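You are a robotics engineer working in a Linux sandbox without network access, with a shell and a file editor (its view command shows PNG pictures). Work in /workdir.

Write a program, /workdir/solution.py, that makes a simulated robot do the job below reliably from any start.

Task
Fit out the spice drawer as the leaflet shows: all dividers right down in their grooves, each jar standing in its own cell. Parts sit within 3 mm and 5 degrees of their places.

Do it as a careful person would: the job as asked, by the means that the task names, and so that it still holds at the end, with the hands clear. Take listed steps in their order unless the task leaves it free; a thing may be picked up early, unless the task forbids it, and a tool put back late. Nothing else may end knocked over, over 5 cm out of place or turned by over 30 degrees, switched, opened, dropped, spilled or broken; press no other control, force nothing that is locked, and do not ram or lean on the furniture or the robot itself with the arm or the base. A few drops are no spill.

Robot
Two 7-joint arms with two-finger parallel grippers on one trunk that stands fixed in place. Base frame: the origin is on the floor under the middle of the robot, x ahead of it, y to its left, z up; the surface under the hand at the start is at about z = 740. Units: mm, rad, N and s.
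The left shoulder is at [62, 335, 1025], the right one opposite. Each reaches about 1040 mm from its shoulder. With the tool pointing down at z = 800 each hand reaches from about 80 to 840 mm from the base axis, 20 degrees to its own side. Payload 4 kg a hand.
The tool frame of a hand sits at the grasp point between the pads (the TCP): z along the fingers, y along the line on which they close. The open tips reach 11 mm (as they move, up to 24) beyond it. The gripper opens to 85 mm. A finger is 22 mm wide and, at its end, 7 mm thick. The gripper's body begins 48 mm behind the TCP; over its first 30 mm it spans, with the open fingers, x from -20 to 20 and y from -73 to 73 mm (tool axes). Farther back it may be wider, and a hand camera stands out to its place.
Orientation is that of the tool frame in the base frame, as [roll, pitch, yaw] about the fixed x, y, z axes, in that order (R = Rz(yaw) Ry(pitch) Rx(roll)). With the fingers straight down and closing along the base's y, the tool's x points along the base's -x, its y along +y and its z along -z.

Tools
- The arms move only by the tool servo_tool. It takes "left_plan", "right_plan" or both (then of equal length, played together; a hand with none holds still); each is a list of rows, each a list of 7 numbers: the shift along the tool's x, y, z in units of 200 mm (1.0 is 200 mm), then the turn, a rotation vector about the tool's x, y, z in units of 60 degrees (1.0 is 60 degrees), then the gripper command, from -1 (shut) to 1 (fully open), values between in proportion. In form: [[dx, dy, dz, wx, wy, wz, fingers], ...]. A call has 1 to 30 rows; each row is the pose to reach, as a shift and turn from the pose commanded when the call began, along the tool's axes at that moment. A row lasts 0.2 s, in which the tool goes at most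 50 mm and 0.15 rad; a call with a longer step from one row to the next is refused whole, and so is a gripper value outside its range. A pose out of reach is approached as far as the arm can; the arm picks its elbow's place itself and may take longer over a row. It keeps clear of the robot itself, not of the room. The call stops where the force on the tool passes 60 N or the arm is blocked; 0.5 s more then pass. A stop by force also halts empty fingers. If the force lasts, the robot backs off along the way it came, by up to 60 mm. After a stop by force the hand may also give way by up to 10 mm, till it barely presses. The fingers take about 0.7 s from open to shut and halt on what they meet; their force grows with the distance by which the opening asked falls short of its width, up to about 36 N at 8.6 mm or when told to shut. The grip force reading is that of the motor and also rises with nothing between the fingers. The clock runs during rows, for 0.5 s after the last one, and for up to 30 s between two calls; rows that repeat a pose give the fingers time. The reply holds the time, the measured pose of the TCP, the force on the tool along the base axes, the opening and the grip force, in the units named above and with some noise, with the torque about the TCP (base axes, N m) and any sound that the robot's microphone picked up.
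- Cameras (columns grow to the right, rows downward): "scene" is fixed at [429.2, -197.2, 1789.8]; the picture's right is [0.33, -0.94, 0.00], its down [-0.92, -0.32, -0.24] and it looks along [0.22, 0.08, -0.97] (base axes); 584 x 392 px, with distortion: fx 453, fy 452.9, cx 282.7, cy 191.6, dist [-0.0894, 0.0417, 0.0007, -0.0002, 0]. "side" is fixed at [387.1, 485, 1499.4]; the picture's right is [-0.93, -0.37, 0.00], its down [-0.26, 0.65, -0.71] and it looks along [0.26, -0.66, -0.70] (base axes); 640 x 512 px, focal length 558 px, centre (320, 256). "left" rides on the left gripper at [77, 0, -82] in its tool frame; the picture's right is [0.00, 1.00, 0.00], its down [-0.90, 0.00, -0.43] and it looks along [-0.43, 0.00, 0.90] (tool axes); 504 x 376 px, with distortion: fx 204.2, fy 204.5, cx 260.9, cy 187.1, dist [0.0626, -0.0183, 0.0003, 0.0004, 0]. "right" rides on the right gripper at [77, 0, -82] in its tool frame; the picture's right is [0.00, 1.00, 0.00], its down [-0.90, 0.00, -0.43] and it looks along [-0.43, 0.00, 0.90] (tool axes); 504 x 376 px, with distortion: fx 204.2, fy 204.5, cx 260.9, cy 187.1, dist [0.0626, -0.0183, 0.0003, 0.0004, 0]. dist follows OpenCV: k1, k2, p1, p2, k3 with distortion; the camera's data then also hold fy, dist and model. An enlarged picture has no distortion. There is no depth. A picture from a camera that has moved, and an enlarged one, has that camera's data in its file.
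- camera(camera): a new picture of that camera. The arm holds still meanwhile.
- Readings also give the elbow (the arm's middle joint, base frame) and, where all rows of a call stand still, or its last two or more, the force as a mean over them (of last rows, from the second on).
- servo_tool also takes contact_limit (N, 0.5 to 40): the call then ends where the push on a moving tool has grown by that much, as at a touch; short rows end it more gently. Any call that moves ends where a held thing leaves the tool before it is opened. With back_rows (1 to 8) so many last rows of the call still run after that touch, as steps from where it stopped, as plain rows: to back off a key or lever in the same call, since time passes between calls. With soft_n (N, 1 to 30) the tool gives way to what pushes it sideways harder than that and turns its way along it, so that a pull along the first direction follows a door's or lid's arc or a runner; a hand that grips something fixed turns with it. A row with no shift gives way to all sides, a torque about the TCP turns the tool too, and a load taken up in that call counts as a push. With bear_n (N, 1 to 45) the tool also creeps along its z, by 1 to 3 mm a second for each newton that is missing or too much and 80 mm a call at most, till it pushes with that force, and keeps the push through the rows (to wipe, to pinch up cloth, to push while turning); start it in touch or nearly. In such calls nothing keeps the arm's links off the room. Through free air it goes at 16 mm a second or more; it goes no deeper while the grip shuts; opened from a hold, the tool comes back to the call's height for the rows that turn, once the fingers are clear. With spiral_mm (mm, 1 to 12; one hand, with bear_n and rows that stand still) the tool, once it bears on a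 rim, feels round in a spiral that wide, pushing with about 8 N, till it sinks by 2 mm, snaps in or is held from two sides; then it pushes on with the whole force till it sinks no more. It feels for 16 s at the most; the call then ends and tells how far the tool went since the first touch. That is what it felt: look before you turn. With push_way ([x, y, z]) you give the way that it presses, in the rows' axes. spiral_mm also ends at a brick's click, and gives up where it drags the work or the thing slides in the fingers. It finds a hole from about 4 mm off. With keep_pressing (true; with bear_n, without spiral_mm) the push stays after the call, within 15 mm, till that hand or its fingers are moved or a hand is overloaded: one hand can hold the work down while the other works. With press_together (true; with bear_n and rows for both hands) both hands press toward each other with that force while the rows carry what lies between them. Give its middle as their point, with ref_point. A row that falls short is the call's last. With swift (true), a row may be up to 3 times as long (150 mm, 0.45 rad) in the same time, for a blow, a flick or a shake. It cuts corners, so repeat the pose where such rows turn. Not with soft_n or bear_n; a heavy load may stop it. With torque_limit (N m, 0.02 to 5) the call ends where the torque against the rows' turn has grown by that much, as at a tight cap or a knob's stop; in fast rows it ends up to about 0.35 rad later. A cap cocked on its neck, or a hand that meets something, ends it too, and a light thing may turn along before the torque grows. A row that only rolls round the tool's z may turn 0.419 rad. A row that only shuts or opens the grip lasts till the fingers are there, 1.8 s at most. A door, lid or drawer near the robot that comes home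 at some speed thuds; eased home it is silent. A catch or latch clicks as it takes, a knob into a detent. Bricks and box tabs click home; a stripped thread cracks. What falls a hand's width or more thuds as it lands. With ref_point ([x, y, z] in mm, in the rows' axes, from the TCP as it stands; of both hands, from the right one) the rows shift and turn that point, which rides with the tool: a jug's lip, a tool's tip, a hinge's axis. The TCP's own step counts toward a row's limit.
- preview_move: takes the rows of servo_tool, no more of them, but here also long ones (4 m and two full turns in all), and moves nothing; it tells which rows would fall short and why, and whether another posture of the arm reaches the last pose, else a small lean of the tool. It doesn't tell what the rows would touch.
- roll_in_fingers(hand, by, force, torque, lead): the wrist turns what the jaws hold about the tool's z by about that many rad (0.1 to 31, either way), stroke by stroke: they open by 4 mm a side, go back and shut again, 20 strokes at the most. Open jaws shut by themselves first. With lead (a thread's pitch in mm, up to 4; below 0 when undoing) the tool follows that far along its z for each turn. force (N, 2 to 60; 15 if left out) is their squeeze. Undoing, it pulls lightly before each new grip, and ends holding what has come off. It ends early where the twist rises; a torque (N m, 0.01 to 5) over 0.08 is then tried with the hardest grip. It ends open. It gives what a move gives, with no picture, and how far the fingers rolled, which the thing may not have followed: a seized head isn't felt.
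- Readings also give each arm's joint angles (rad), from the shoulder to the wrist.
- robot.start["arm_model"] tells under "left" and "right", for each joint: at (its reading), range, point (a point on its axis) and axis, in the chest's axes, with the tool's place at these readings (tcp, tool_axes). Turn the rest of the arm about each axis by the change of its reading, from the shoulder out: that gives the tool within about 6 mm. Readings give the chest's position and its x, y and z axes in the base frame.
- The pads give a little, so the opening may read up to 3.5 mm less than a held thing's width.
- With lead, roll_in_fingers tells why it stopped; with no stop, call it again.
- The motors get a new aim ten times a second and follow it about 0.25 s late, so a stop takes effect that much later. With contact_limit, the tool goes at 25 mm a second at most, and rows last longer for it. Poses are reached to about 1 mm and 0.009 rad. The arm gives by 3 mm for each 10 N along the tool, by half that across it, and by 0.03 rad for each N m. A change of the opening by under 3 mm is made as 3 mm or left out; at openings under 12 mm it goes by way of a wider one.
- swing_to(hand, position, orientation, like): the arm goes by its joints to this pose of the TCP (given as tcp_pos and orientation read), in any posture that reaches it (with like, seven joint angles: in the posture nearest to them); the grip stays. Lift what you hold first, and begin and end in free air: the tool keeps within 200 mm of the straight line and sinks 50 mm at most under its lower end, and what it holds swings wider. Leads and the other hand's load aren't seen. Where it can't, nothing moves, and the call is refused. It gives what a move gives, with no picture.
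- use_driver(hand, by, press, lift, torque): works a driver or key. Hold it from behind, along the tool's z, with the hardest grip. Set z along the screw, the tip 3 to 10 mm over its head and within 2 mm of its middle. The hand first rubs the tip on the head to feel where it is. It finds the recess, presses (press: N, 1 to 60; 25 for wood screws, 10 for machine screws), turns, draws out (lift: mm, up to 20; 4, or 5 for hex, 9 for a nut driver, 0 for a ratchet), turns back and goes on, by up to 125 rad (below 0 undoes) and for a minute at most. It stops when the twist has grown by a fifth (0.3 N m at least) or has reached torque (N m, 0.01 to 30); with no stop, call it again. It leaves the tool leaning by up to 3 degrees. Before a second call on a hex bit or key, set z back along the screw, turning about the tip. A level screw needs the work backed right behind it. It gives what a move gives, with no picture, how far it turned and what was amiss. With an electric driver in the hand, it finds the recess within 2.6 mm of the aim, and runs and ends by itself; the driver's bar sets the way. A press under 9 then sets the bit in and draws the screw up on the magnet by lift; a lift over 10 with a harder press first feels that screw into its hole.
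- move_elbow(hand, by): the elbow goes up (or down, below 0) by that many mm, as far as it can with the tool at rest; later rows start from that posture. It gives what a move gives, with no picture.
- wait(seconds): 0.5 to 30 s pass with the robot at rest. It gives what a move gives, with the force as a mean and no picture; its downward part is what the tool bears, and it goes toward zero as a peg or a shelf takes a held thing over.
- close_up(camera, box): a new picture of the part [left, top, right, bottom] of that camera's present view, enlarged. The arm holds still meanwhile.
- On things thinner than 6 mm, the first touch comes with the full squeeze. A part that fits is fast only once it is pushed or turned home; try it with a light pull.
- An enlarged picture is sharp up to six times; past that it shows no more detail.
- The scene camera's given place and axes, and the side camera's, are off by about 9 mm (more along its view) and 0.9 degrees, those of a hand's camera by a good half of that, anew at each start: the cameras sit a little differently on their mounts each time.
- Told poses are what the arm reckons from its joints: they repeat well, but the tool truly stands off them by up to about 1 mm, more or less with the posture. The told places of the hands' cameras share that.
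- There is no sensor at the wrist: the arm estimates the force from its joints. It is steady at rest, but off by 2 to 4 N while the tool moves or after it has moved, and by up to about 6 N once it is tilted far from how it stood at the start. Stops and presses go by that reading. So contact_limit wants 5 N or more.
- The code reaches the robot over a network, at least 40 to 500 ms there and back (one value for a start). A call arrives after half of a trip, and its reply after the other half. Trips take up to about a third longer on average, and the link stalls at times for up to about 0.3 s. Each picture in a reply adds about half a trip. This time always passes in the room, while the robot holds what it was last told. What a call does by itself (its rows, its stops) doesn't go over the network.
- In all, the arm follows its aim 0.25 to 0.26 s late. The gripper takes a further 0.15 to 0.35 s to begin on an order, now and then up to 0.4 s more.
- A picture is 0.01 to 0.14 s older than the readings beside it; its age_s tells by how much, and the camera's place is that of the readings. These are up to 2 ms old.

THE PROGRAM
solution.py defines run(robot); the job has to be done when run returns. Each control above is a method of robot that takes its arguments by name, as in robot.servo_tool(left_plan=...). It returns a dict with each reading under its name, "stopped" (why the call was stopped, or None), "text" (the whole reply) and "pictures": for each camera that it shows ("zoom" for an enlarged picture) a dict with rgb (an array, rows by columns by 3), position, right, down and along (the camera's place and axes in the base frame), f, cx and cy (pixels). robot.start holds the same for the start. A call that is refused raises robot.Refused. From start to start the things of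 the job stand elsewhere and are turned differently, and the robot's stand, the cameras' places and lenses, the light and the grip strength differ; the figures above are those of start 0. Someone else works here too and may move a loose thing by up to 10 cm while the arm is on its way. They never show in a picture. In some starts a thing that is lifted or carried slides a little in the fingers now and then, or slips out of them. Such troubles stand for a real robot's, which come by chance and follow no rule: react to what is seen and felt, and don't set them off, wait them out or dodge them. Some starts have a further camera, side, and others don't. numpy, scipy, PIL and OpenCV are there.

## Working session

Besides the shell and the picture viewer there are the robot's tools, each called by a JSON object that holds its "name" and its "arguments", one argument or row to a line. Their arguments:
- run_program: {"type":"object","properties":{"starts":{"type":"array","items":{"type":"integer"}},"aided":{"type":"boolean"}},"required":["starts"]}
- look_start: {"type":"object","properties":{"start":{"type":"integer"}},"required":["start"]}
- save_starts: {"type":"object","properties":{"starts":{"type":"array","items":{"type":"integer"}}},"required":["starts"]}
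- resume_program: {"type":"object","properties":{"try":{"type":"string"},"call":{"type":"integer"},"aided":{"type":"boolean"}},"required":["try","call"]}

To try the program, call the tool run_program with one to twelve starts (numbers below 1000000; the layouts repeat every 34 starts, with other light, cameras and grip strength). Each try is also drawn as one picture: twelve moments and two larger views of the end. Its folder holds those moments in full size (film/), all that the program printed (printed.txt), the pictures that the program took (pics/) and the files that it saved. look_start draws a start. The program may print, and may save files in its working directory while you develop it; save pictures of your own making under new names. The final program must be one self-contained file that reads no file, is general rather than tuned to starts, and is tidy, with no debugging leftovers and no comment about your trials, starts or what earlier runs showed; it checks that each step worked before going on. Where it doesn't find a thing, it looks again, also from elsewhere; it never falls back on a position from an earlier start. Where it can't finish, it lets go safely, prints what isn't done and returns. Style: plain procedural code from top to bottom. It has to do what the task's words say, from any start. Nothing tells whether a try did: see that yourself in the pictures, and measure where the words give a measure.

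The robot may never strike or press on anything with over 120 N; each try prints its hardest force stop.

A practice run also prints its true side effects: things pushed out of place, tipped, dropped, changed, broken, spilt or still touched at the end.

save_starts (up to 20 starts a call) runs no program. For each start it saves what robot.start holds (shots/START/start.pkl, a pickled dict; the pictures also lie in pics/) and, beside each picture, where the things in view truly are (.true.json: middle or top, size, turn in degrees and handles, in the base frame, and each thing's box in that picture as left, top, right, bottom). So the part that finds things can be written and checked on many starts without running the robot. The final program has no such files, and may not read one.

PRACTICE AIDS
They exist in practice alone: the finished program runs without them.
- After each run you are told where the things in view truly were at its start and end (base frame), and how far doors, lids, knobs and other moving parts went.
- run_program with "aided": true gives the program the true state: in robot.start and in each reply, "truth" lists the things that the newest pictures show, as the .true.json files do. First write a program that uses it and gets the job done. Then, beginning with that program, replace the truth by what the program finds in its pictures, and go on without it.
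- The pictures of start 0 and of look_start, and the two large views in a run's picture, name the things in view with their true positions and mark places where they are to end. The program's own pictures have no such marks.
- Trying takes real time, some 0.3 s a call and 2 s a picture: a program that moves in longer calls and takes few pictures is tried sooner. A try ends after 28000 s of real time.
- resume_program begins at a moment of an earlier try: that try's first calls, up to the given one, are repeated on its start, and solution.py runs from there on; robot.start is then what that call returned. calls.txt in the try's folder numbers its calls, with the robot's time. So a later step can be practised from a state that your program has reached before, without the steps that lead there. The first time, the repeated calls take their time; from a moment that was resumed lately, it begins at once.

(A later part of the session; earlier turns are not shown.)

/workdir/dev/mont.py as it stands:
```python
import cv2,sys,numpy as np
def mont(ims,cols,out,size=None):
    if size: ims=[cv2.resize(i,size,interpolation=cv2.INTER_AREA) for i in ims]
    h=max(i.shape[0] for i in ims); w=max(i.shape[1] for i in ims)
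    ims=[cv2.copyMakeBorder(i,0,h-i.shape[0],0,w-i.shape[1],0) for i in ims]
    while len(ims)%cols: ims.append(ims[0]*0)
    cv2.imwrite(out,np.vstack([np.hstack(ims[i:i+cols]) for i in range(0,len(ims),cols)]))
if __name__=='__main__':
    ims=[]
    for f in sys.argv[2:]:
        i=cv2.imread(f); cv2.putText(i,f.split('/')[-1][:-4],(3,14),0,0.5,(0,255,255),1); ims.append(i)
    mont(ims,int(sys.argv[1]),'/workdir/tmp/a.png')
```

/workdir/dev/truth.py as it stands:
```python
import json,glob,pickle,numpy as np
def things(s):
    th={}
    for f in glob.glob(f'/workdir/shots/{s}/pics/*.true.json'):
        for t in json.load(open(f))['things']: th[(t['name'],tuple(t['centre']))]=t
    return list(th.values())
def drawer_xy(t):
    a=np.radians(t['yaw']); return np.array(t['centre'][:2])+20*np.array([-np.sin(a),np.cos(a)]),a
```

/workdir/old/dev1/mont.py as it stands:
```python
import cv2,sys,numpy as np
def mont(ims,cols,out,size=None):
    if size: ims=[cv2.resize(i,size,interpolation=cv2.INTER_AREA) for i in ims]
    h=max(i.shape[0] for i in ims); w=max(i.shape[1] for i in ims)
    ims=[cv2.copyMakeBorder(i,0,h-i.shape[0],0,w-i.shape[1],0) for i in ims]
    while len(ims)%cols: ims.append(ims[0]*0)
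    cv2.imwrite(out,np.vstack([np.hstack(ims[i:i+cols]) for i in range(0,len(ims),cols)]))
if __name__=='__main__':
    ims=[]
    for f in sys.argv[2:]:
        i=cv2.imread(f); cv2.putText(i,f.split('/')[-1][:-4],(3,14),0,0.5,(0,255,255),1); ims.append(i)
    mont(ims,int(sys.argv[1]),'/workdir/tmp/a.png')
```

```bash
cd /workdir; cat src/e_plan.py; cat dev/dbg.py; cat dev/plain.py dev/inj.py; cat sh.sh
```

```text
# ---------------------------------------------------------------- planning

def tips_at(position, lean, width, heading=0.0):
    """The tool's pose that has the ends of the fingers, shut to `width`, at this position."""
    return hand_pose(position, heading, lean) @ frame((0, 0, -tip_depth(width)))


@lru_cache
def top_grips(kind):
    """Ways to hold a part for putting it in, the best first, each as its cost and the tool's pose in the part's frame."""
    offsets = {"long": {0: 0, -54: 9, 54: 9, -27: 7, 27: 7, -76: 18, 76: 18},
               "short": {27: 0, -27: 2, -81: 18, 81: 18}}.get(kind, {0: 0})
    sinks = {31: 0, 19: 14} if kind in JARS else {36: 0, 30: 6, 24: 16, 16: 36, 11: 46}
    leans = {0: 18, 10: 9, 15: 4, 20: 0, 25: 3, 30: 8, 35: 15, 40: 23, 45: 33}
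    grips, width = [], width_in(kind, np.eye(4))
    for lean, sink, offset in product(leans, sinks, offsets):
        angle = np.radians(lean)
        grip = tips_at((offset + sink * np.tan(angle) / 2, 0, -sink), angle, width)
        if apply(grip, [(-20, 0, -50), (-38, 0, -85)])[:, 2].min() > 12:
            grips.append((leans[lean] + sinks[sink] + offsets[offset], grip))
    return sorted(grips, key=lambda grip: grip[0])


@lru_cache
def side_grips(kind):
    """Ways to hold a part that lies, likewise: a divider by its long edges, a jar by its lower half."""
    if kind in JARS:
        side, width = frame((0, 0, -64), (0, np.pi / 2, 0)), 2 * JAR_RADIUS
        offsets, sinks = (0, -10), {14: 0, 8: 5, 3: 14}
    else:
        side, width = frame((0, 0, -DIVIDER_HEIGHT / 2), (np.pi / 2, 0, 0)), DIVIDER_HEIGHT
        offsets, sinks = spread(LENGTH[kind] / 2 - 20, 13.5), {20: 0, 11: 4, 2.8: 14}
    grips = []
    for lean, sink, offset, heading in product(spread(0.7, 0.23), sinks, offsets, (0, np.pi)):
        grip = side @ tips_at((offset, 0, 11 * abs(np.sin(lean)) - sink), lean, width, heading)
        grips.append((sinks[sink] + 0.15 * abs(offset) + (60 if sink < 5 else 20) * abs(lean), grip))
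    return sorted(grips, key=lambda grip: grip[0])


def hover_of(kind, grip):
    """How far above its seat a part is let go: the fingers on a jar stop at the rim, and it slides down its cell."""
    room = JAR_HEIGHT - ENTRY + apply(grip, gripper_points(2 * JAR_RADIUS))[:, 2].min()
    return 5.5 - room if kind in JARS and room < 2.5 else 0.0


@lru_cache
def turns_of(kind):
    """The turns about its upright that leave a part's shape as it is."""
    return grid(0, 0, 0, 0, 0, np.radians(np.arange(0, 360, 15 if kind in JARS else 180)))


def best_turn(job, hand, kind, grip, pose, boxes, opened_by):
    """The cost, and the turn of a part at `pose`, with which a grip suits the hand best; None if none does."""
    tools, best = pose @ turns_of(kind) @ grip, None
    lift, ground = max(CLEAR_Z - lowest_of(kind, pose), 20), min(job["drawer"][2, 3], lowest_of(kind, pose) + 1)
    boxes = [*boxes, box(np.eye(4), (0, -2000, 0), (2000, 2000, ground - GRAZE))]
    points = np.concatenate([gripper_points(width_in(kind, grip) + more) for more in (0, opened_by)])
    costs = 0.02 * wrist_distance(hand, tools) + np.abs(yaw_of(tools)) + 30 * np.abs(tools[:, 2, 1])
    costs[~(reachable(hand, tools) & reachable(hand, raised(tools, lift)))] = np.inf
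    for index in np.argsort(costs):
        if costs[index] < (best[0] if best else np.inf):
            room = clearance(np.array([backed_off(tools[index], by) for by in (0, 20, 45)]), points, boxes).min()
            cost = costs[index] + 4 * max(0, 5.5 - room) + 15 * sum(
                gap_between(tools[index], tool)[0] < 12 and gap_between(tools[index], tool)[1] < 0.2
                for tool in job["failed"])
            if room > 1.5 and (best is None or cost < best[0]):
                best = cost, turns_of(kind)[index]
    return best


def best_put(job, hand, kind, grip, place, boxes):
    return best_turn(job, hand, kind, grip, raised(job["drawer"] @ place, hover_of(kind, grip)), boxes, 8)


def plan_direct(job, kind, part, place):
    """The easiest way for one hand to take a part to its place, or None."""
    boxes, best = obstacles(job, part), None
    for (cost, grip), hand in product(top_grips(kind), HANDS):
        cost += 12 * is_across(job, hand, part)
        if best is None or cost + 20 < best["cost"]:
            pick = best_turn(job, hand, kind, grip, part, boxes, PICK_PLAY)
            put = pick and best_put(job, hand, kind, grip, place, boxes)
            if put and (best is None or cost + put[0] + pick[0] < best["cost"]):
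                best = {"cost": cost + put[0] + pick[0], "hand": hand, "kind": kind, "part": part,
                        "grip": pick[1] @ grip, "goal": place @ put[1] @ inverse(pick[1])}
    return best


def is_across(job, hand, part):
    return SIDE[hand] * (part - job["drawer"])[1, 3] < -60


def hands_apart(kind, first, second):
    """How far two hands on one part stay from each other, while the second comes and the first goes."""
    openings = [width_in(kind, grip) + HANDOVER_PLAY for grip in (first, second)]
    coming, going = (combined(grip, grid(0, 0, (0, -25, -50), 0, 0, 0)) for grip in (second, first))
    return min(clearance(coming, gripper_points(openings[1]), gripper_boxes(first, openings[0])).min(),
               clearance(going, gripper_points(openings[0]), gripper_boxes(second, openings[1])).min())


def plan_meeting(job, giver, kind, first, second):
    """The cost, and the part's pose over the drawer, at which the other hand best takes it over; or None."""
    taker = OTHER[giver]
    slants = np.array([hand_pose((0, 0, 0), *angles)
                       for angles in product(spread(1.6, 0.2), spread(0.9, 0.15), spread(0.9, 0.15))])
    poses = slants[slants[:, 2, 2] < -0.55] @ inverse(second)
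    poses = poses[(poses @ first)[:, 2, 2] < -0.55]
    poses[:, :3, 3] -= middle_of(kind, poses)
    poses[:, 2, 3] += CLEAR_Z + 15 - lowest_of(kind, poses)
    shifts = grid((0, -50, -100), spread(60, 60), 0, 0, 0, 0)
    poses = combined(frame(job["drawer"][:3, 3] * (1, 1, 0)), shifts, poses)
    gives, takes = poses @ first, poses @ second
    apart = SIDE[giver] * (wrist_of(gives) - wrist_of(takes))[:, 1]
    costs = (0.05 * np.linalg.norm((middle_of(kind, poses) - job["drawer"][:3, 3])[:, :2], axis=1) - 0.05 * apart
             + sum(60 * (1 + tools[:, 2, 2]) ** 2 + 3 * yaw_of(tools) ** 2 for tools in (gives, takes)))
    fine = apart > 220
    for hand, tools in ((giver, gives), (taker, takes)):
        fine &= reachable(hand, tools) & reachable(hand, tools @ frame((0, 0, -110)))
        fine[fine] = apply(tools[fine], gripper_points(OPEN))[:, :, 2].min(1) > CLEAR_Z - 10
    return (costs[fine].min(), poses[fine][costs[fine].argmin()]) if fine.any() else None


def plan_handover(job, kind, part, place):
    """The easiest way for one hand to lift a part that lies, and for the other to take it over and put it in."""
    boxes, options, upside_down = obstacles(job, part), [], frame((0, 0, -height_of(kind)), (np.pi, 0, 0))
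    grips = side_grips(kind) + [(cost, upside_down @ grip) for cost, grip in top_grips(kind)[:60]]
    for giver in HANDS:
        picks, puts = [], []
        for cost, grip in grips:
            pick = best_turn(job, giver, kind, grip, part, boxes, PICK_PLAY)
            picks += [(cost + pick[0] + 12 * is_across(job, giver, part), pick[1] @ grip)] if pick else []
        for cost, grip in top_grips(kind):
            put = best_put(job, OTHER[giver], kind, grip, place, boxes)
            puts += [(cost + put[0], turn @ grip, place @ put[1] @ inverse(turn))
                     for turn in (turns_of(kind)[::3 if kind in JARS else 1] if put else ())]
        options += [(pick[0] + put[0], giver, pick[1], *put[1:]) for pick, put in product(picks, puts)]
    plans = []
    for cost, giver, first, second, goal in sorted(options, key=lambda option: option[0])[:3000]:
        meeting = hands_apart(kind, first, second) > 10 and plan_meeting(job, giver, kind, first, second)
        if meeting:
            plans.append({"cost": 100 + cost + meeting[0], "hand": giver, "kind": kind, "part": part, "grip": first,
                          "meeting": meeting[1], "second": second, "goal": goal})
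        if len(plans) == 30:
            break
    return min(plans, key=lambda plan: plan["cost"], default=None)


def is_astray(job, kind, pose):
    """Whether a loose part does not simply stand on the mat."""
    return pose[2, 2] < np.cos(0.08) or lowest_of(kind, pose) > job["drawer"][2, 3] + 6


def plan_step(job, kind, place):
    """The easiest way to fill a place with a loose part of its kind, or None. One that is astray goes first."""
    parts = [part for name, part in job["loose"] if name == kind]
    astray = [part for part in parts if is_astray(job, kind, part)]
    for planner, some in ((plan_direct, astray), (plan_handover, astray), (plan_direct, parts)):
        plans = [plan for plan in (planner(job, kind, part, place) for part in some) if plan]
        if plans:
            return min(plans, key=lambda plan: plan["cost"])
    return None


def cost_of_rest(job):
    """The cost of the hardest step that is left, and much more for each step that can't be done."""
    job, costs, hopeless = {**job, "fitted": list(job["fitted"])}, [0], 0
    for kind, place in steps_left(job):
        plan = plan_step(job, kind, place)
        hopeless += plan is None
        if plan:
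            costs.append(plan["cost"])
            job["loose"] = [(name, pose) for name, pose in job["loose"] if pose is not plan["part"]]
            job["fitted"].append((kind, place))
    return max(costs) + 100 * hopeless


def drawer_outline():
    along, u, v = np.linspace(-1, 1, 13), HALF_U + WALL, HALF_V + WALL
    points = [*product(along * u, [v]), *product((-u, u), along * HALF_V),
              *product(along * PANEL_HALF, (PANEL_BACK, PANEL_FRONT)), (0, PANEL_FRONT - 22)]
    return np.array([(x, y, 45) for x, y in points])


def plan_drawer(job):
    """Where the drawer should stand for the rest of the job: as it is, or nearer the robot and between the racks."""
    cost, best = cost_of_rest(job), job["drawer"]
    racks = [part_box(*thing) for thing in job["stands"]]
    for distance in range(0, 136, 15):
        if cost < 56 + 0.1 * distance:
            break
        stands = [frame((-distance, aside, 0)) @ job["drawer"] for aside in (0, -10, 10, -20, 20, -30, 30)]
        stand = max(stands, key=lambda pose: min(clearance(pose, drawer_outline(), racks), 38))
        if gap_between(stand, job["drawer"])[0] > 12 and stand[0, 3] > job["home"][0, 3] - 140:
            trial = cost_of_rest({**job, "drawer": stand}) + 6 + 0.1 * distance
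            if trial < cost:
                cost, best = trial, stand
    return best

import pickle
LOG, SEEN = [], {}
def dbg(*a):
    print(*[np.round(x, 2).tolist() if isinstance(x, (np.ndarray, float, np.floating)) else x for x in a])
def six(p):
    return np.r_[p[:3, 3], np.degrees(turn_of(p))]
def dbg_move(job, hand, poses, options):
    r = job["now"]; p = told_pose(job, hand); e = inverse(poses[-1]) @ p
    extra = {k: v for k, v in r.items() if k not in job["robot"].start and "joints allow" not in k and "mean force" not in k and "stopped" not in k and k not in ("pictures", "truth")}
    dbg("   mv", hand[0], r["time"], np.round(p[:3, 3], 1), "hlc", np.round(np.degrees(angles_of(p))).astype(int), "err", np.round(p[:3, 3] - poses[-1][:3, 3], 1), np.round(turn_of(e) * 1000).astype(int), "F", r[hand + "_contact_force"], "w", r[hand + "_gripper_width"], "q", np.round(r[hand + "_joint angles"], 1), options.get("contact_limit", ""), (r["stopped"] or "")[:70], str(extra or "")[:200])
    if "truth" in r: job["truth"] = r["truth"]; dbg_track(job)
def dbg_pic(job, camera, picture, reply):
    if "truth" in reply: job["truth"] = reply["truth"]; dbg_track(job)
    LOG.append(dict(camera=camera, pic=picture, time=job["now"]["time"], tag=job.get("tag"), truth=reply.get("truth"), mount=job["mount"].get(camera), tool={h: told_pose(job, h) for h in HANDS}, width={h: width_of(job, h) for h in HANDS}, drawer=job.get("drawer"), fitted=list(job["fitted"]), loose=list(job["loose"]), held=job.get("held"), holder=job.get("holder")))
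    print("   pic", len(LOG) - 1, camera, job.get("tag"))
def dbg_final(ts):
    d = [t for t in ts if t["name"] == "spice drawer"]
    if not d: return print("FINAL no drawer")
    D = upright(*d[0]["centre"][:2], MAT_Z, np.radians(d[0]["yaw"])) @ frame((0, 20, 0))
    parts = [(t["name"].split()[0], np.array(t["centre"], float), t) for t in ts if t["name"].split()[0] in KINDS]
    def offs(D):
        return [min((apply(inverse(D), c) - middle_of(k, p) for p in places_of(k)), key=np.linalg.norm) for k, c, t in parts]
    def f(x):
        o = offs(D @ upright(x[0], x[1], 0, x[2] / 100))
        return [v[1] if k == "long" else v[0] for v, (k, c, t) in zip(o, parts) if k in LENGTH and np.linalg.norm(v) < 6] + list(x * (1, 1, 0.7))
    x = least_squares(f, np.zeros(3)).x
    o = offs(D @ upright(x[0], x[1], 0, x[2] / 100))
    worst = max(np.linalg.norm(v) for v in o)
    print("FINAL", "OK" if len(o) == 11 and worst < 3 and max(t["tilt"] for k, c, t in parts) < 4 else "BAD", len(o), " ".join(f"{k[0]}{np.linalg.norm(v):.1f}" + (f"({v[0]:.1f},{v[1]:.1f})" if k in JARS else "") + (f"/t{t['tilt']}" if t["tilt"] else "") for v, (k, c, t) in zip(o, parts)))
def dbg_dump(job):
    if job.get("truth"): dbg_final(job["robot"].camera(camera="scene")["truth"])
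    pickle.dump(LOG, open("log.pkl", "wb")); print("END", job["now"]["time"]); print(" " * 3000)
def dbg_start(job):
    job["truth"] = job["robot"].start.get("truth"); job["dice"] = np.random.default_rng(int(abs(job["now"]["left_tcp_pos"][0]) * 10) + SALT)
def dbg_trouble(job):
    print("TROUBLE", job["now"]["time"], job.get("tag")); pickle.dump(LOG, open("log.pkl", "wb"))
INJECT, SALT = {}, 0
def dbg_inject(job, hand, kind, above):
    key = "jar" if kind in JARS else kind
    n = job.setdefault("count", {}); n[key] = n.get(key, 0) + 1
    due = job.setdefault("due", {k: int(job["dice"].integers(1, 4)) for k in ("long", "short", "jar")})
    if key in INJECT and n[key] == due[key]:
        path = way_to(job, hand, above, low_road(job, hand)); k = job["dice"].uniform(0, 1) * (len(path) - 1); i = int(k)
        stop = frame((k - i) * (path[i + 1] - path[i])[:3, 3]) @ path[i]
        move(job, hand, *path[:i + 1], stop); set_jaws(job, hand, width_of(job, hand) + 8); set_jaws(job, hand, 0)
        print("INJECTED", kind, round(k / (len(path) - 1), 2)); raise Setback("injected drop")
def true_near(job, kind, c):
    ts = [t for t in job.get("truth") or [] if t["name"].startswith(kind)]
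    return min(ts, key=lambda t: np.linalg.norm(t["centre"] - c), default=None)
def true_err(job, kind, pose):
    t = true_near(job, kind, middle_of(kind, pose))
    if t is None: return ""
    return "true " + str(np.round((t["centre"] - middle_of(kind, pose)) @ pose[:3, :3], 1).tolist()) + f" tilt {t['tilt']}"
def dbg_drawer(job, pose, share):
    if pose is None: return dbg("  drawer none")
    t = [t for t in job.get("truth") or [] if t["name"] == "spice drawer"]
    err = six(inverse(upright(*t[0]["centre"][:2], MAT_Z, np.radians(t[0]["yaw"])) @ frame((0, 20, 0))) @ pose) if t else ""
    dbg("  drawer", share, "vs last", np.round(six(inverse(job["drawer"]) @ pose), 1) if job["drawer"] is not None else "", "vs true", np.round(err, 1) if t else "")
def dbg_part(job, what, kind, pose, share):
    dbg(" ", what, kind, np.round(six(pose), 1), share, true_err(job, kind, pose))
def dbg_held(job, hand, kind, was, pose, kept, moved):
    dbg("  held", kind, "change", np.round(six(inverse(was) @ pose), 1), kept, moved, true_err(job, kind, pose))
def dbg_plan(job, plan):
    g = plan["grip"]
    dbg("==", plan["kind"], plan["hand"], "cost", plan["cost"], "tips", np.round(apply(g, (0, 0, tip_depth(width_in(plan["kind"], g))))), "hlc", np.round(np.degrees(angles_of(plan["part"] @ g))), *(["MEET", *[np.round(np.r_[(plan["meeting"] @ x)[:3, 3], np.degrees(angles_of(plan["meeting"] @ x))]) for x in (g, plan["second"])]] if "meeting" in plan else []))
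def dbg_seated(job, kind, place):
    dbg("SEATED", kind, job["now"]["time"], true_err(job, kind, job["drawer"] @ place))
def dbg_track(job):
    held = job.get("held")
    for t in job["truth"]:
        c = np.array(t["centre"], float)
        if held and t["name"].startswith(held[0]):
            want = told_pose(job, job["holder"]) @ held[1] @ frame((0, 0, -height_of(held[0]) / 2))
            if np.linalg.norm(want[:3, 3] - c) < 30:
                d = apply(inverse(want), c); tilt = np.degrees(np.arccos(min(1, want[2, 2])))
                if np.linalg.norm(d) > 3.5 or abs(t["tilt"] - tilt) > 2: dbg("   !INHAND", t["name"], np.round(d, 1), "tilt", t["tilt"])
                SEEN.setdefault(t["name"], []).append(c)
                continue
        old = SEEN.setdefault(t["name"], [])
        if not any(np.linalg.norm(o - c) < 3.5 for o in old):
            if old and (("divider" not in t["name"]) or len(old) >= (3 if "long" in t["name"] else 4)): dbg("   !CHANGED", t["name"], t["centre"], "yaw", t["yaw"], "tilt", t["tilt"], t["foot_top_z"], "from", min(old, key=lambda o: np.linalg.norm(o - c)))
            old.append(c)

INJECT = {"long", "short", "jar"}
SALT = 1
#!/bin/sh
grep -v "^ *$" /workdir/runs/$1/printed.txt | grep -vE "^   (pic|mv)" | sed 's/, /,/g' | cut -c1-${2:-150}
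```

```bash
cd /workdir; grep -n -B25 -A6 "cannot be put in" runs/021_49/printed.txt | cut -c1-230
```

```text
grep: runs/021_49/printed.txt: No such file or directory
```

```bash
cd /workdir; grep -n -B14 -A4 "fell short)" runs/021_42/printed.txt | cut -c1-260; echo; grep -n -B36 -A3 "does not sit" runs/021_48/printed.txt | cut -c1-200
```

```text
grep: runs/021_42/printed.txt: No such file or directory
grep: runs/021_48/printed.txt: No such file or directory
```

```bash
cd /workdir; ls runs | tail -20; ls -la runs | tail -5; df -h . | tail -1
```

```text
018_start53
018_start56
019_start0
019_start21
019_start25
019_start5
020_start15
020_start33
020_start40
020_start41
020_start42
020_start43
020_start44
020_start56
021_start41
021_start42
021_start46
021_start47
021_start48
021_start49
drwxr-xr-x  4 agent agent 4096 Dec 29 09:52 021_start42
drwxr-xr-x  4 agent agent 4096 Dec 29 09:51 021_start46
drwxr-xr-x  4 agent agent 4096 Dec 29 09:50 021_start47
drwxr-xr-x  4 agent agent 4096 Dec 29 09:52 021_start48
drwxr-xr-x  4 agent agent 4096 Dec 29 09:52 021_start49
/dev/vda        252G  7.3G   74G   9% /
```

```bash
cd /workdir; grep -n -B25 -A6 "cannot be put in" runs/021_start49/printed.txt | cut -c1-230
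```

```text
573-  drawer 0.98 vs last [0.7, -0.4, 1.2, -0.1, -0.1, 0.2] vs true [0.5, -0.4, -0.6, -0.1, -0.1, -0.3]
574-   mv l 627.8 [401.8, 621.8, 1047.6] hlc [17, 6, 0] err [1.8, 1.8, -2.4] [-3, 3, -2] F [-1.2, -1.4, 0.4] w 85.0 q [-1.4, 0.5, -1.1, 1.5, 0.4, 1.3, 0.0]   
575-   mv r 631.3 [558.2, 251.3, 944.6] hlc [32, 20, 0] err [0.5, 0.1, 3.1] [4, 5, 8] F [-0.9, -0.6, -1.4] w 85.0 q [1.1, 1.0, 0.5, 0.7, -0.4, 1.2, -0.2]   
576-   pic 129 right pick pepper
577-  close pepper [558.8, 250.7, 842.4, 0.1, -0.0, 2.8] 0.95 true [0.2, 1.2, 1.6] tilt 0
578-   mv r 633.5 [558.2, 251.2, 944.7] hlc [32, 20, 1] err [0.5, -0.0, 3.2] [6, 5, 8] F [-0.3, -0.3, -1.1] w 55.3 q [1.1, 1.0, 0.5, 0.7, -0.4, 1.2, -0.2]   
579-   mv r 635.5 [557.5, 249.9, 889.6] hlc [32, 20, 1] err [0.2, 0.3, 2.6] [6, 4, 8] F [0.8, -0.3, -1.3] w 55.3 q [1.1, 1.0, 0.5, 0.8, -0.4, 1.0, -0.2]   
580-   mv r 636.4 [557.9, 250.0, 887.9] hlc [33, 20, 0] err [0.6, 0.4, 0.9] [-1, -1, -5] F [0.4, -0.8, -1.3] w 55.3 q [1.1, 1.0, 0.5, 0.8, -0.4, 1.1, -0.2]   
581-   pic 130 right pick pepper
582-  close pepper [559.1, 250.7, 843.1, 0.1, -0.0, 2.8] 0.92 true [-0.1, 1.2, 0.9] tilt 0
583-   mv r 639.6 [558.0, 250.5, 833.2] hlc [33, 20, 0] err [0.4, 0.7, 0.4] [-1, -3, -5] F [0.6, -0.5, -1.0] w 55.3 q [1.1, 1.1, 0.5, 0.9, -0.4, 0.9, -0.1] 10  
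584-   mv r 641.5 [558.2, 250.3, 833.5] hlc [33, 20, 0] err [0.6, 0.5, 0.7] [-1, -3, -5] F [0.1, -0.6, -0.8] w 43.8 q [1.1, 1.1, 0.5, 0.9, -0.4, 0.9, -0.1]   
585-   mv r 642.9 [558.2, 249.4, 858.8] hlc [33, 20, 0] err [0.6, -0.4, 1.0] [-2, -3, -3] F [1.1, 0.0, -2.6] w 43.8 q [1.1, 1.1, 0.5, 0.8, -0.4, 1.0, -0.2]   
586-   !INHAND pepper jar [-4.2, -3.6, -23.4] tilt 5
587-   mv r 648.2 [759.0, -160.5, 965.1] hlc [61, 20, 0] err [2.1, 0.5, 1.3] [2, -4, -5] F [-1.5, 0.3, -2.2] w 40.2 q [0.2, 0.9, 0.2, 0.7, -0.5, 1.3, 1.1]   
588-   !INHAND pepper jar [-6.3, -5.8, -22.8] tilt 6
589-   !INHAND pepper jar [-6.3, -5.8, -22.8] tilt 6
590-   pic 131 right held pepper
591-  drawer 0.97 vs last [0.2, -0.0, 0.5, -0.0, -0.1, 0.1] vs true [0.6, -0.3, -0.2, -0.0, -0.1, -0.2]
592-   mv l 652.5 [449.7, 235.4, 1107.2] hlc [-57, 49, 0] err [0.4, 0.9, -0.3] [-4, 4, 4] F [-2.0, -0.4, 0.8] w 85.0 q [-1.5, 0.7, -1.9, 2.0, 0.1, 0.7, 0.8]   
593-   !INHAND pepper jar [-6.3, -5.9, -23.8] tilt 6
594-   !INHAND pepper jar [-5.8, -5.1, -23.8] tilt 6
595-   pic 132 left held pepper
596-  drawer 0.94 vs last [-1.5, -0.3, -0.8, -0.0, 0.3, -0.2] vs true [-1.0, -0.6, -0.9, -0.0, 0.3, -0.4]
597-  held pepper change [-10.8, -7.2, -24.5, 2.2, -5.7, -0.0] 0.32 0.8 true [0.6, 0.4, 0.4] tilt 6
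598:Setback: the part cannot be put in as it is held.
599-TROUBLE 652.5 held pepper
600-   mv r 654.6 [761.0, -159.3, 966.4] hlc [61, 20, 0] err [2.0, 1.1, 0.8] [1, 0, -2] F [-1.3, -0.7, -1.3] w 40.2 q [0.2, 0.9, 0.2, 0.7, -0.5, 1.4, 1.0]   
601-   mv r 656.3 [761.0, -159.2, 966.5] hlc [61, 20, 0] err [2.0, 1.2, 0.9] [0, 0, 0] F [-1.2, -0.8, -0.6] w 49.7 q [0.2, 0.9, 0.2, 0.7, -0.5, 1.3, 1.0]   
602-   !CHANGED pepper jar [697.0, -173.0, 844.0] yaw -91.0 tilt 90 [813.0, 874.0] from [757.0, -168.0, 906.0]
603-   mv r 657.9 [761.1, -159.8, 1022.3] hlc [61, 20, 0] err [2.1, 0.6, 1.7] [-2, 0, 0] F [0.9, -0.8, -0.7] w 49.7 q [0.2, 1.0, 0.2, 0.5, -0.4, 1.5, 1.0]   
604-   mv r 664.4 [404.0, -620.1, 1051.5] hlc [-17, 6, 0] err [4.0, -0.1, 1.5] [-3, -1, -1] F [-0.3, -0.5, -2.8] w 85.0 q [-0.2, 0.3, 0.7, 1.5, -0.3, 1.3, 0.7]   
```

```bash
cd /workdir; grep -n -B14 -A4 "fell short)" runs/021_start42/printed.txt | cut -c1-260; echo; grep -n -B36 -A3 "does not sit" runs/021_start48/printed.txt | cut -c1-200
```

```text
384-   mv r 462.5 [661.3, -248.6, 932.3] hlc [1, 15, 0] err [0.3, 0.0, 0.5] [0, 0, 0] F [-1.8, -0.1, 1.5] w 0.0 q [0.5, 0.7, 0.7, 1.4, -0.5, 0.9, 0.2]   
385-   mv r 464.2 [661.3, -248.6, 932.3] hlc [1, 15, 0] err [0.3, 0.0, 0.5] [0, 0, 0] F [-1.8, -0.2, 1.5] w 10.0 q [0.5, 0.7, 0.7, 1.4, -0.5, 0.9, 0.2]   
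386-   mv r 465.7 [661.1, -248.6, 986.8] hlc [1, 15, 0] err [0.1, -0.2, 0.0] [1, 0, -2] F [-1.0, 0.5, 0.2] w 10.0 q [0.5, 0.6, 0.7, 1.3, -0.4, 1.1, 0.2]   
387-   mv r 470.8 [400.4, -620.1, 1050.3] hlc [-17, 6, 0] err [0.4, -0.1, 0.3] [-1, -4, -1] F [-0.3, 0.9, 1.9] w 85.2 q [-0.1, 0.3, 0.9, 1.6, -0.3, 1.3, 0.7]   
388-   mv l 475.6 [403.0, 621.4, 1047.7] hlc [17, 5, 0] err [3.0, 1.4, -2.3] [-2, -6, 7] F [-0.4, -1.8, -1.2] w 85.2 q [-0.3, 0.3, 0.6, 1.5, -0.2, 1.3, 0.6]   
389-   pic 84 scene find
390-  drawer 0.27 vs last [92.1, 190.8, -23.8, 0.9, 0.1, 167.2] vs true [93.1, 189.5, -23.6, 0.9, 0.1, 166.7]
391-   mv l 485.3 [538.1, 0.3, 1056.8] hlc [0, 28, 0] err [-0.2, 0.3, 0.0] [-6, -3, 2] F [-1.5, 0.2, -2.1] w 85.2 q [0.8, 0.4, 0.1, 1.4, 0.4, 1.0, -0.9]   
392-   pic 85 left find
393-  drawer 0.99 vs last [0.5, 0.6, -1.7, -0.2, -0.2, -0.2] vs true [-0.1, 0.1, -1.6, -0.2, -0.2, -0.6]
394-   mv r 490.4 [588.4, -105.6, 969.3] hlc [-2, 21, 0] err [-19.0, -55.3, 7.6] [-2, -30, 26] F [-1.6, -6.7, 1.6] w 85.2 q [0.9, 0.5, 0.7, 1.6, -0.3, 0.8, -0.3]   {'right hand out of reach, approached as far as the arm can': 'row 20 (row 20: the arm would mee
395-   mv r 492.3 [499.1, -197.4, 1021.1] hlc [-2, 21, 0] err [-0.9, 2.6, 1.1] [-10, 1, 0] F [-0.5, 1.1, 0.1] w 85.2 q [1.0, 0.2, 0.8, 1.9, -0.0, 0.8, -0.3]   
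396-   mv r 497.9 [399.7, -619.9, 1050.1] hlc [-17, 6, 0] err [-0.3, 0.1, 0.1] [2, -1, -3] F [-1.5, 0.1, 1.2] w 85.2 q [-0.8, 0.3, -0.1, 1.5, -0.0, 1.2, 0.4] swing  
397-   mv r 502.6 [591.2, -106.2, 967.5] hlc [-2, 21, 0] err [-16.2, -55.9, 5.8] [-5, -30, 26] F [0.3, -3.0, 1.2] w 84.8 q [0.3, 0.5, -0.3, 1.5, 0.5, 0.8, -0.8]   {'right hand out of reach, approached as far as the arm can': 'row 20 (row 20: the arm would meet
398:Setback: the right hand did not get through its move (the arm fell short).
399-TROUBLE 502.6 calib
400-   mv l 507.8 [402.4, 621.9, 1048.3] hlc [17, 6, 0] err [2.4, 1.9, -1.7] [-5, -2, 4] F [1.0, -2.1, -0.7] w 85.2 q [-0.3, 0.3, 0.6, 1.5, -0.2, 1.3, 0.6]   
401-   mv r 512.3 [395.1, -617.6, 1053.3] hlc [-18, 6, 0] err [-4.9, 2.4, 3.3] [-5, 6, 9] F [-1.9, -0.2, 3.1] w 85.2 q [-0.8, 0.3, -0.1, 1.5, -0.0, 1.2, 0.4]   
402-   pic 86 scene find

566-   !INHAND parsley jar [-0.3, -0.4, 4.0] tilt 1
567-   !INHAND parsley jar [-0.3, -0.4, 5.0] tilt 1
568-   pic 126 left held parsley
569-  drawer 0.99 vs last [0.2, 0.3, 0.4, -0.1, 0.1, -0.1] vs true [-0.6, 0.8, -1.8, -0.1, 0.1, -0.2]
570-   !INHAND parsley jar [-0.3, -0.4, 5.0] tilt 1
571-   pic 127 right held parsley
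572-  drawer 0.95 vs last [-0.7, 0.0, 3.3, 0.2, 0.4, 0.1] vs true [-1.2, 0.9, 1.5, 0.2, 0.4, -0.1]
573-  held parsley change [0.6, 0.2, 1.9, -0.2, 0.1, 0.1] 0.78 0.79 true [-0.8, -0.4, 3.1] tilt 1
574-  mouth [-0.21, -0.21, 44.65, -0.36, 0.47, 0.28]
575-   mv l 680.4 [659.6, -0.7, 858.8] hlc [-3, 20, 0] err [0.4, 0.0, 0.5] [-1, -3, 3] F [-1.0, 0.1, -1.2] w 44.0 q [0.8, 0.9, 0.5, 1.2, -0.3, 0.8, -0.3] 13  
576-  pressed 0.47 14.12
577-   mv l 681.5 [659.5, -0.4, 859.6] hlc [-3, 20, 0] err [-0.1, 0.3, 0.3] [0, 0, 0] F [-1.5, -0.3, -1.3] w 44.0 q [0.8, 0.9, 0.5, 1.2, -0.3, 0.8, -0.3]   
578-   mv l 683.3 [659.5, -0.5, 859.8] hlc [-3, 20, 0] err [-0.1, 0.2, 0.5] [0, 0, 0] F [-1.5, -0.2, -0.4] w 53.6 q [0.8, 0.9, 0.5, 1.2, -0.3, 0.8, -0.3]   
579-   !INHAND parsley jar [-2.5, -0.2, -13.8] tilt 0
580-   pic 128 left centre parsley
581-  drawer 0.99 vs last [-0.1, -0.2, -0.2, -0.2, 0.1, 0.0] vs true [-0.6, 0.7, -2.0, -0.2, 0.1, -0.2]
582-   pic 129 right centre parsley
583-  drawer 0.94 vs last [-0.7, -0.0, 3.4, 0.2, 0.4, 0.1] vs true [-1.2, 0.9, 1.4, 0.2, 0.4, -0.1]
584-  misfit parsley [-1.31, 0.84, 0.55, 0.01, 0.0, 0.0] 0.94 true [-1.1, -0.8, 1.5] tilt 0
585-   mv l 686.8 [659.4, -0.5, 859.8] hlc [-3, 20, 0] err [-0.1, 0.0, 0.0] [0, 0, 0] F [-1.6, -0.2, -0.5] w 42.8 q [0.8, 0.9, 0.5, 1.2, -0.3, 0.8, -0.3]   
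586-   mv l 687.9 [661.3, 0.0, 862.0] hlc [-3, 20, 0] err [0.5, 0.1, -0.3] [0, 0, 0] F [-1.6, -0.3, -0.9] w 42.8 q [0.8, 0.9, 0.5, 1.2, -0.3, 0.8, -0.3]   
587-   mv l 689.9 [661.8, -0.3, 860.0] hlc [-3, 20, 0] err [1.0, -0.2, 6.7] [0, 0, 0] F [-2.1, 0.1, -2.3] w 42.8 q [0.8, 0.9, 0.5, 1.2, -0.3, 0.8, -0.3] 6 stopped in row 5 (left hand): the force on th
588-   mv l 690.9 [661.9, -0.3, 859.9] hlc [-3, 20, 0] err [0.1, 0.0, -0.6] [0, 0, 0] F [-2.3, 0.2, -1.8] w 42.8 q [0.8, 0.9, 0.5, 1.2, -0.3, 0.8, -0.3]   
589-   mv l 692.7 [661.9, -0.3, 860.0] hlc [-3, 20, 0] err [0.1, 0.0, -0.5] [0, 0, 0] F [-2.2, 0.1, -1.8] w 52.0 q [0.8, 0.9, 0.5, 1.2, -0.3, 0.8, -0.3]   
590-   pic 130 left centre parsley
591-  drawer 0.99 vs last [-0.3, -0.4, 0.1, -0.2, 0.1, 0.0] vs true [-0.8, 0.6, -1.9, -0.2, 0.1, -0.2]
592-   pic 131 right centre parsley
593-  drawer 0.95 vs last [-0.5, 0.1, 3.3, 0.2, 0.4, 0.1] vs true [-1.2, 1.0, 1.4, 0.2, 0.4, -0.1]
594-  misfit parsley [0.94, 0.83, 0.56, 0.02, 0.01, -0.0] 0.94 true [-0.1, -0.7, 1.3] tilt 0
595-   mv l 695.5 [661.3, -0.8, 915.6] hlc [-3, 20, 0] err [-0.5, -0.1, 0.1] [-1, 0, 0] F [-1.1, 0.8, -2.3] w 52.0 q [0.8, 0.8, 0.6, 1.1, -0.3, 0.9, -0.3]   
596-   mv l 698.1 [595.4, -81.5, 960.4] hlc [0, 23, 0] err [-0.7, -0.4, -1.0] [4, 3, 0] F [-1.0, 1.2, 0.1] w 84.8 q [1.1, 0.8, 0.6, 1.1, -0.2, 1.0, -0.6]   
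597-   pic 132 left after parsley
598-  drawer 0.96 vs last [0.3, 0.2, -0.7, -0.0, 0.0, 0.0] vs true [-0.4, 1.1, -2.6, -0.0, 0.0, -0.2]
599-   pic 133 right after parsley
600-  drawer 0.92 vs last [-0.8, -0.0, 4.0, 0.3, 0.4, 0.1] vs true [-1.1, 1.1, 1.5, 0.3, 0.4, -0.0]
601-  misfit parsley [0.92, 1.45, -0.48, -0.05, 0.05, 0.01] 0.49 true [-0.3, -1.4, 3.0] tilt 0
602:Setback: the parsley part does not sit in its place.
603-TROUBLE 698.1 after parsley
604-   mv l 705.6 [399.9, 620.7, 1049.9] hlc [17, 6, 0] err [-0.1, 0.7, -0.1] [0, 7, 0] F [0.5, -0.1, 0.4] w 84.8 q [-0.1, 0.4, 1.0, 1.6, -0.4, 1.3, 0.8]   
605-   mv r 710.4 [397.9, -620.7, 1048.1] hlc [-17, 5, 0] err [-2.1, -0.7, -1.9] [1, -7, 4] F [1.3, -0.4, -0.7] w 85.2 q [-0.2, 0.3, 0.8, 1.6, -0.3, 1.3, 0.7]   
```

```bash
cd /workdir; cat dev/lastpics.py; cat dev/ed.py; python3 dev/lastpics.py 2 021_start42:84 021_start42:86 021_start42:0 021_start42:85; grep -n -A2 "scene find" runs/021_start42/printed.txt | cut -c1-200; grep -h "w 3[6-9]\.\|w 4[0-1]\." runs/0{18,20,21}*/printed.txt | sed 's/.* w \([0-9.]*\) q.*/\1/' | sort | uniq -c
```

```text
import sys,pickle,cv2,numpy as np
sys.path.insert(0,'/workdir/dev'); from mont import mont
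ims=[]
for a in sys.argv[2:]:
    run,*idx=a.split(':'); L=pickle.load(open(f'/workdir/runs/{run}/log.pkl','rb'))
    for i in idx:
        e=L[int(i)]; im=e['pic']['rgb'][:,:,::-1].copy(); cv2.putText(im,f"{run} {int(i)%len(L)} {e['tag']}",(3,14),0,0.5,(0,255,255),1); ims.append(im)
mont(ims,int(sys.argv[1]),'/workdir/tmp/a.png')
def sub(p,a,b):
    p='/workdir/'+p; s=open(p).read(); assert a in s,(p,a); open(p,'w').write(s.replace(a,b))
def between(p,a,b,new):
    p='/workdir/'+p; s=open(p).read(); i=s.index(a); j=s.index(b,i) if b else len(s); open(p,'w').write(s[:i]+new+s[j:])
5:   pic 0 scene find
6-  drawer 0.28 vs last  vs true [7.7, -22.9, -3.3, -1.2, -0.0, 0.7]
7-   mv l 26.1 [537.5, 0.3, 1057.4] hlc [0, 29, 0] err [-0.8, 0.3, 0.6] [-2, 1, 0] F [0.8, -0.8, -1.0] w 85.2 q [0.5, 0.4, -0.5, 1.4, 0.7, 1.1, -1.2]   
--
389:   pic 84 scene find
390-  drawer 0.27 vs last [92.1, 190.8, -23.8, 0.9, 0.1, 167.2] vs true [93.1, 189.5, -23.6, 0.9, 0.1, 166.7]
391-   mv l 485.3 [538.1, 0.3, 1056.8] hlc [0, 28, 0] err [-0.2, 0.3, 0.0] [-6, -3, 2] F [-1.5, 0.2, -2.1] w 85.2 q [0.8, 0.4, 0.1, 1.4, 0.4, 1.0, -0.9]   
--
402:   pic 86 scene find
403-  drawer 0.23 vs last [195.6, 164.4, 4.1, -0.9, 0.6, 176.4] vs true [197.1, 162.5, 2.5, -0.9, 0.6, 175.8]
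404-   mv l 522.4 [538.1, -0.4, 1056.8] hlc [0, 28, 0] err [-0.2, -0.4, 0.0] [-4, -3, 4] F [0.1, -0.6, -1.3] w 85.2 q [0.8, 0.4, 0.1, 1.4, 0.4, 1.0, -0.9]   
      1    !CHANGED parsley jar [851.0, -66.0, 811.0] yaw 37.0 tilt 0 [766.0, 856.0] from [747.0, -72.0, 824.0]
      4 36.7
      1 37.2
      1 37.6
      2 40.2
```

View /workdir/tmp/a.png

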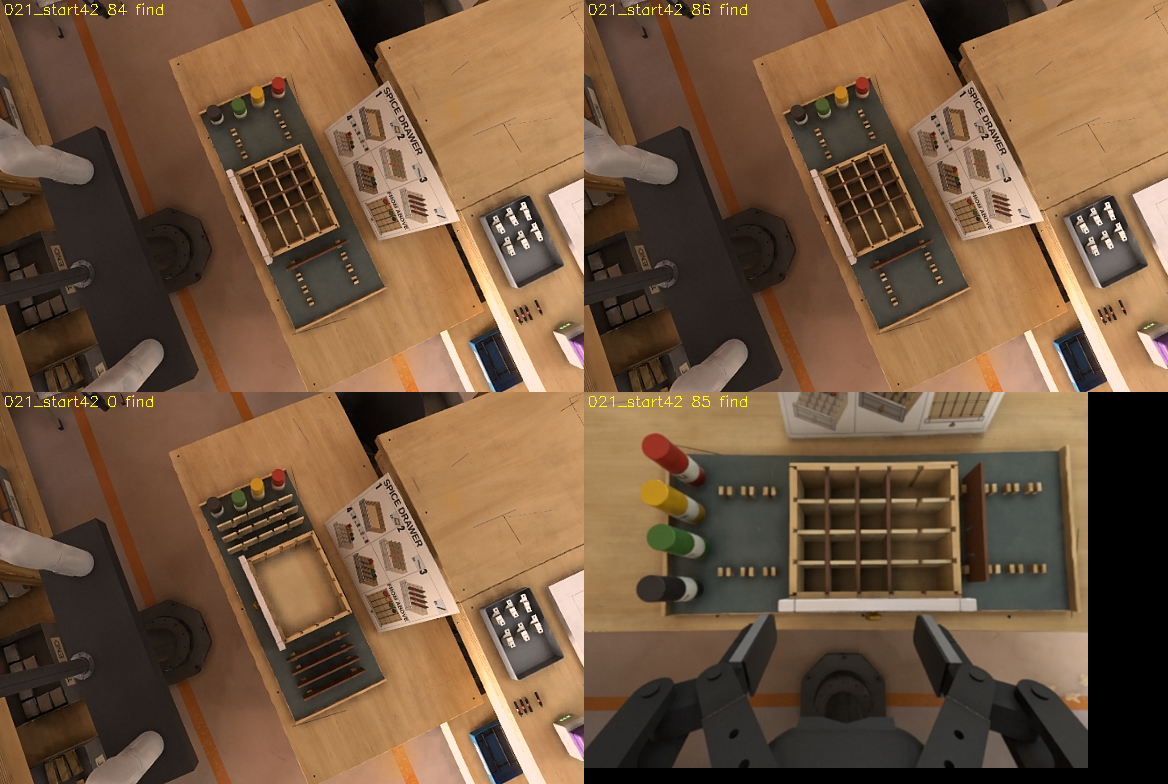

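```bash
cd /workdir; ls shots | sort -n | tr '\n' ' '; ls dev; cat dev/lib.py; ls shots/0 shots/0/pics; cat shots/0/pics/*left*.true.json | head -c 1200
```

```text
0 1 2 3 4 5 6 7 8 9 10 11 12 13 14 15 16 17 18 19 20 21 22 23 24 25 26 27 28 29 30 31 32 33 aided1.py
base0.py
dbg.py
ed.py
inj.py
lastpics.py
lib.py
logv.py
mont.py
plain.py
probe.py
run2.py
run3.py
score.py
t1.py
t2.py
t3.py
t_clear.py
t_col.py
t_col2.py
t_col3.py
t_drawer.py
t_fall.py
t_hand.py
t_jar.py
t_jar2.py
t_plan.py
t_survey.py
t_wb.py
t_why.py
truth.py
v0.py
import sys,pickle,time,glob,json
sys.path.insert(0,'/workdir/dev')
src=''.join(open(f).read() for f in sorted(glob.glob('/workdir/src/*.py')))
exec(compile(src,'SRC','exec')); exec(open('/workdir/dev/dbg.py').read())
from mont import mont
from truth import things
np.set_printoptions(precision=2,suppress=True,linewidth=200)
def tdrawer(ts):
    t=[t for t in ts if t['name']=='spice drawer'][0]
    return upright(*t['centre'][:2],MAT_Z,np.radians(t['yaw']))@frame((0,20,0))
def draw(view,items,scale=2):
    im=cv2.resize(np.clip(view['image'],0,255).astype(np.uint8)[:,:,::-1],None,fx=scale,fy=scale,interpolation=cv2.INTER_CUBIC).copy()
    for model,pose,col in items:
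        spin,seen=facing(view,model,pose[None]); p=apply(pose@spin[0],model['edges'][seen[0],0])
        p=p[in_sight(view,p,[(pose@a,b,c,d) for a,b,c,d in model['boxes']])]
        for x,y in (project(view,p)+0.5)*scale-0.5: cv2.circle(im,(int(round(x)),int(round(y))),1 if scale>1 else 0,col,-1)
    return im
def load(run): return pickle.load(open(f'/workdir/runs/{run}/log.pkl','rb'))
def view_of(e):
    hands=[p for h in HANDS for p in gripper_boxes(e['tool'][h],e['width'][h])]
    return make_view(e['pic'],e['mount'],hands)
def tparts(ts):
    return [(t['name'].split()[0],upright(*t['centre'][:2],t['centre'][2]+height_of(t['name'].split()[0])/2,np.radians(t['yaw']))) for t in ts if t['name'].split()[0] in KINDS and t['tilt']<2]
def crop(view,im,pt,r,scale):
    x,y=((project(view,pt)+0.5)*scale).astype(int); im=np.pad(im,((r,r),(r,r),(0,0))); x=np.clip(x,0,im.shape[1]-2*r); y=np.clip(y,0,im.shape[0]-2*r)
    return im[y:y+2*r,x:x+2*r]
shots/0:
pics
start.pkl

shots/0/pics:
000_left.json
000_left.png
000_left.true.json
000_right.json
000_right.png
000_right.true.json
000_scene.json
000_scene.png
000_scene.true.json
000_side.json
000_side.png
000_side.true.json
{"time_s": 0.0, "things": [{"name": "spice drawer", "centre": [608.0, -152.0, 800.0], "size": [314.0, 274.0, 92.0], "yaw": -2.0, "tilt": 0, "foot_top_z": [754.0, 846.0], "box": [5, 129, 215, 296]}, {"name": "long divider", "centre": [638.0, 37.0, 782.0], "size": [270.0, 6.0, 56.0], "yaw": 3.0, "tilt": 0, "foot_top_z": [754.0, 810.0], "box": [221, 160, 241, 279]}, {"name": "long divider", "centre": [636.0, 80.0, 782.0], "size": [270.0, 6.0, 56.0], "yaw": 3.0, "tilt": 0, "foot_top_z": [754.0, 810.0], "box": [246, 159, 259, 278]}, {"name": "long divider", "centre": [634.0, 123.0, 782.0], "size": [270.0, 6.0, 56.0],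 "yaw": 3.0, "tilt": 0, "foot_top_z": [754.0, 810.0], "box": [269, 158, 277, 278]}, {"name": "short divider", "centre": [658.0, -363.0, 782.0], "size": [216.0, 6.0, 56.0], "yaw": 3.0, "tilt": 0, "foot_top_z": [754.0, 810.0], "box": [-2, 182, 70, 282]}, {"name": "short divider", "centre": [660.0, -406.0, 782.0], "size": [216.0, 6.0, 56.0], "yaw": 3.0, "tilt": 0, "foot_top_z": [754.0, 810.0], "box": [-2, 183, 47, 283]}, {"name": "short divider", "centre": [662.0, -449.0, 782.0], "size": [216.0, 6.0, 56.0], "yaw": 3.0, "tilt": 0, "foot_top_z": [754.0, 810.0], "box": [-2, 236, 2
```

{"name": "save_starts", "arguments": {
  "starts": [50,51,52,54,55,57,58,59,60,61,62,63,64,65,66,67,68,69,70,71]
}}

```text
shots/50: start.pkl, pics/000_scene.true.json, pics/000_right.true.json, pics/000_left.true.json, pics/000_side.true.json
shots/51: start.pkl, pics/000_scene.true.json, pics/000_right.true.json, pics/000_left.true.json, pics/000_side.true.json
shots/52: start.pkl, pics/000_scene.true.json, pics/000_right.true.json, pics/000_left.true.json, pics/000_side.true.json
shots/54: start.pkl, pics/000_scene.true.json, pics/000_right.true.json, pics/000_left.true.json, pics/000_side.true.json
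shots/55: start.pkl, pics/000_scene.true.json, pics/000_right.true.json, pics/000_left.true.json, pics/000_side.true.json
shots/57: start.pkl, pics/000_scene.true.json, pics/000_right.true.json, pics/000_left.true.json, pics/000_side.true.json
shots/58: start.pkl, pics/000_scene.true.json, pics/000_right.true.json, pics/000_left.true.json, pics/000_side.true.json
shots/59: start.pkl, pics/000_scene.true.json, pics/000_right.true.json, pics/000_left.true.json, pics/000_side.true.json
shots/60: start.pkl, pics/000_scene.true.json, pics/000_right.true.json, pics/000_left.true.json, pics/000_side.true.json
shots/61: start.pkl, pics/000_scene.true.json, pics/000_right.true.json, pics/000_left.true.json, pics/000_side.true.json
shots/62: start.pkl, pics/000_scene.true.json, pics/000_right.true.json, pics/000_left.true.json, pics/000_side.true.json
shots/63: start.pkl, pics/000_scene.true.json, pics/000_right.true.json, pics/000_left.true.json, pics/000_side.true.json
shots/64: start.pkl, pics/000_scene.true.json, pics/000_right.true.json, pics/000_left.true.json, pics/000_side.true.json
shots/65: start.pkl, pics/000_scene.true.json, pics/000_right.true.json, pics/000_left.true.json, pics/000_side.true.json
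shots/66: start.pkl, pics/000_scene.true.json, pics/000_right.true.json, pics/000_left.true.json, pics/000_side.true.json
shots/67: start.pkl, pics/000_scene.true.json, pics/000_right.true.json, pics/000_left.true.json, pics/000_side.true.json
shots/68: start.pkl, pics/000_scene.true.json, pics/000_right.true.json, pics/000_left.true.json, pics/000_side.true.json
shots/69: start.pkl, pics/000_scene.true.json, pics/000_right.true.json, pics/000_left.true.json, pics/000_side.true.json
shots/70: start.pkl, pics/000_scene.true.json, pics/000_right.true.json, pics/000_left.true.json, pics/000_side.true.json
shots/71: start.pkl, pics/000_scene.true.json, pics/000_right.true.json, pics/000_left.true.json, pics/000_side.true.json
```

{"name": "save_starts", "arguments": {
  "starts": [72,73,74,75,76,77,78,79,80,81,82,83,84,85,86,87,88,89,90,91]
}}

```text
shots/72: start.pkl, pics/000_scene.true.json, pics/000_right.true.json, pics/000_left.true.json, pics/000_side.true.json
shots/73: start.pkl, pics/000_scene.true.json, pics/000_right.true.json, pics/000_left.true.json, pics/000_side.true.json
shots/74: start.pkl, pics/000_scene.true.json, pics/000_right.true.json, pics/000_left.true.json, pics/000_side.true.json
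shots/75: start.pkl, pics/000_scene.true.json, pics/000_right.true.json, pics/000_left.true.json, pics/000_side.true.json
shots/76: start.pkl, pics/000_scene.true.json, pics/000_right.true.json, pics/000_left.true.json, pics/000_side.true.json
shots/77: start.pkl, pics/000_scene.true.json, pics/000_right.true.json, pics/000_left.true.json, pics/000_side.true.json
shots/78: start.pkl, pics/000_scene.true.json, pics/000_right.true.json, pics/000_left.true.json, pics/000_side.true.json
shots/79: start.pkl, pics/000_scene.true.json, pics/000_right.true.json, pics/000_left.true.json, pics/000_side.true.json
shots/80: start.pkl, pics/000_scene.true.json, pics/000_right.true.json, pics/000_left.true.json, pics/000_side.true.json
shots/81: start.pkl, pics/000_scene.true.json, pics/000_right.true.json, pics/000_left.true.json, pics/000_side.true.json
shots/82: start.pkl, pics/000_scene.true.json, pics/000_right.true.json, pics/000_left.true.json, pics/000_side.true.json
shots/83: start.pkl, pics/000_scene.true.json, pics/000_right.true.json, pics/000_left.true.json, pics/000_side.true.json
shots/84: start.pkl, pics/000_scene.true.json, pics/000_right.true.json, pics/000_left.true.json, pics/000_side.true.json
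shots/85: start.pkl, pics/000_scene.true.json, pics/000_right.true.json, pics/000_left.true.json, pics/000_side.true.json
shots/86: start.pkl, pics/000_scene.true.json, pics/000_right.true.json, pics/000_left.true.json, pics/000_side.true.json
shots/87: start.pkl, pics/000_scene.true.json, pics/000_right.true.json, pics/000_left.true.json, pics/000_side.true.json
shots/88: start.pkl, pics/000_scene.true.json, pics/000_right.true.json, pics/000_left.true.json, pics/000_side.true.json
shots/89: start.pkl, pics/000_scene.true.json, pics/000_right.true.json, pics/000_left.true.json, pics/000_side.true.json
shots/90: start.pkl, pics/000_scene.true.json, pics/000_right.true.json, pics/000_left.true.json, pics/000_side.true.json
shots/91: start.pkl, pics/000_scene.true.json, pics/000_right.true.json, pics/000_left.true.json, pics/000_side.true.json
```

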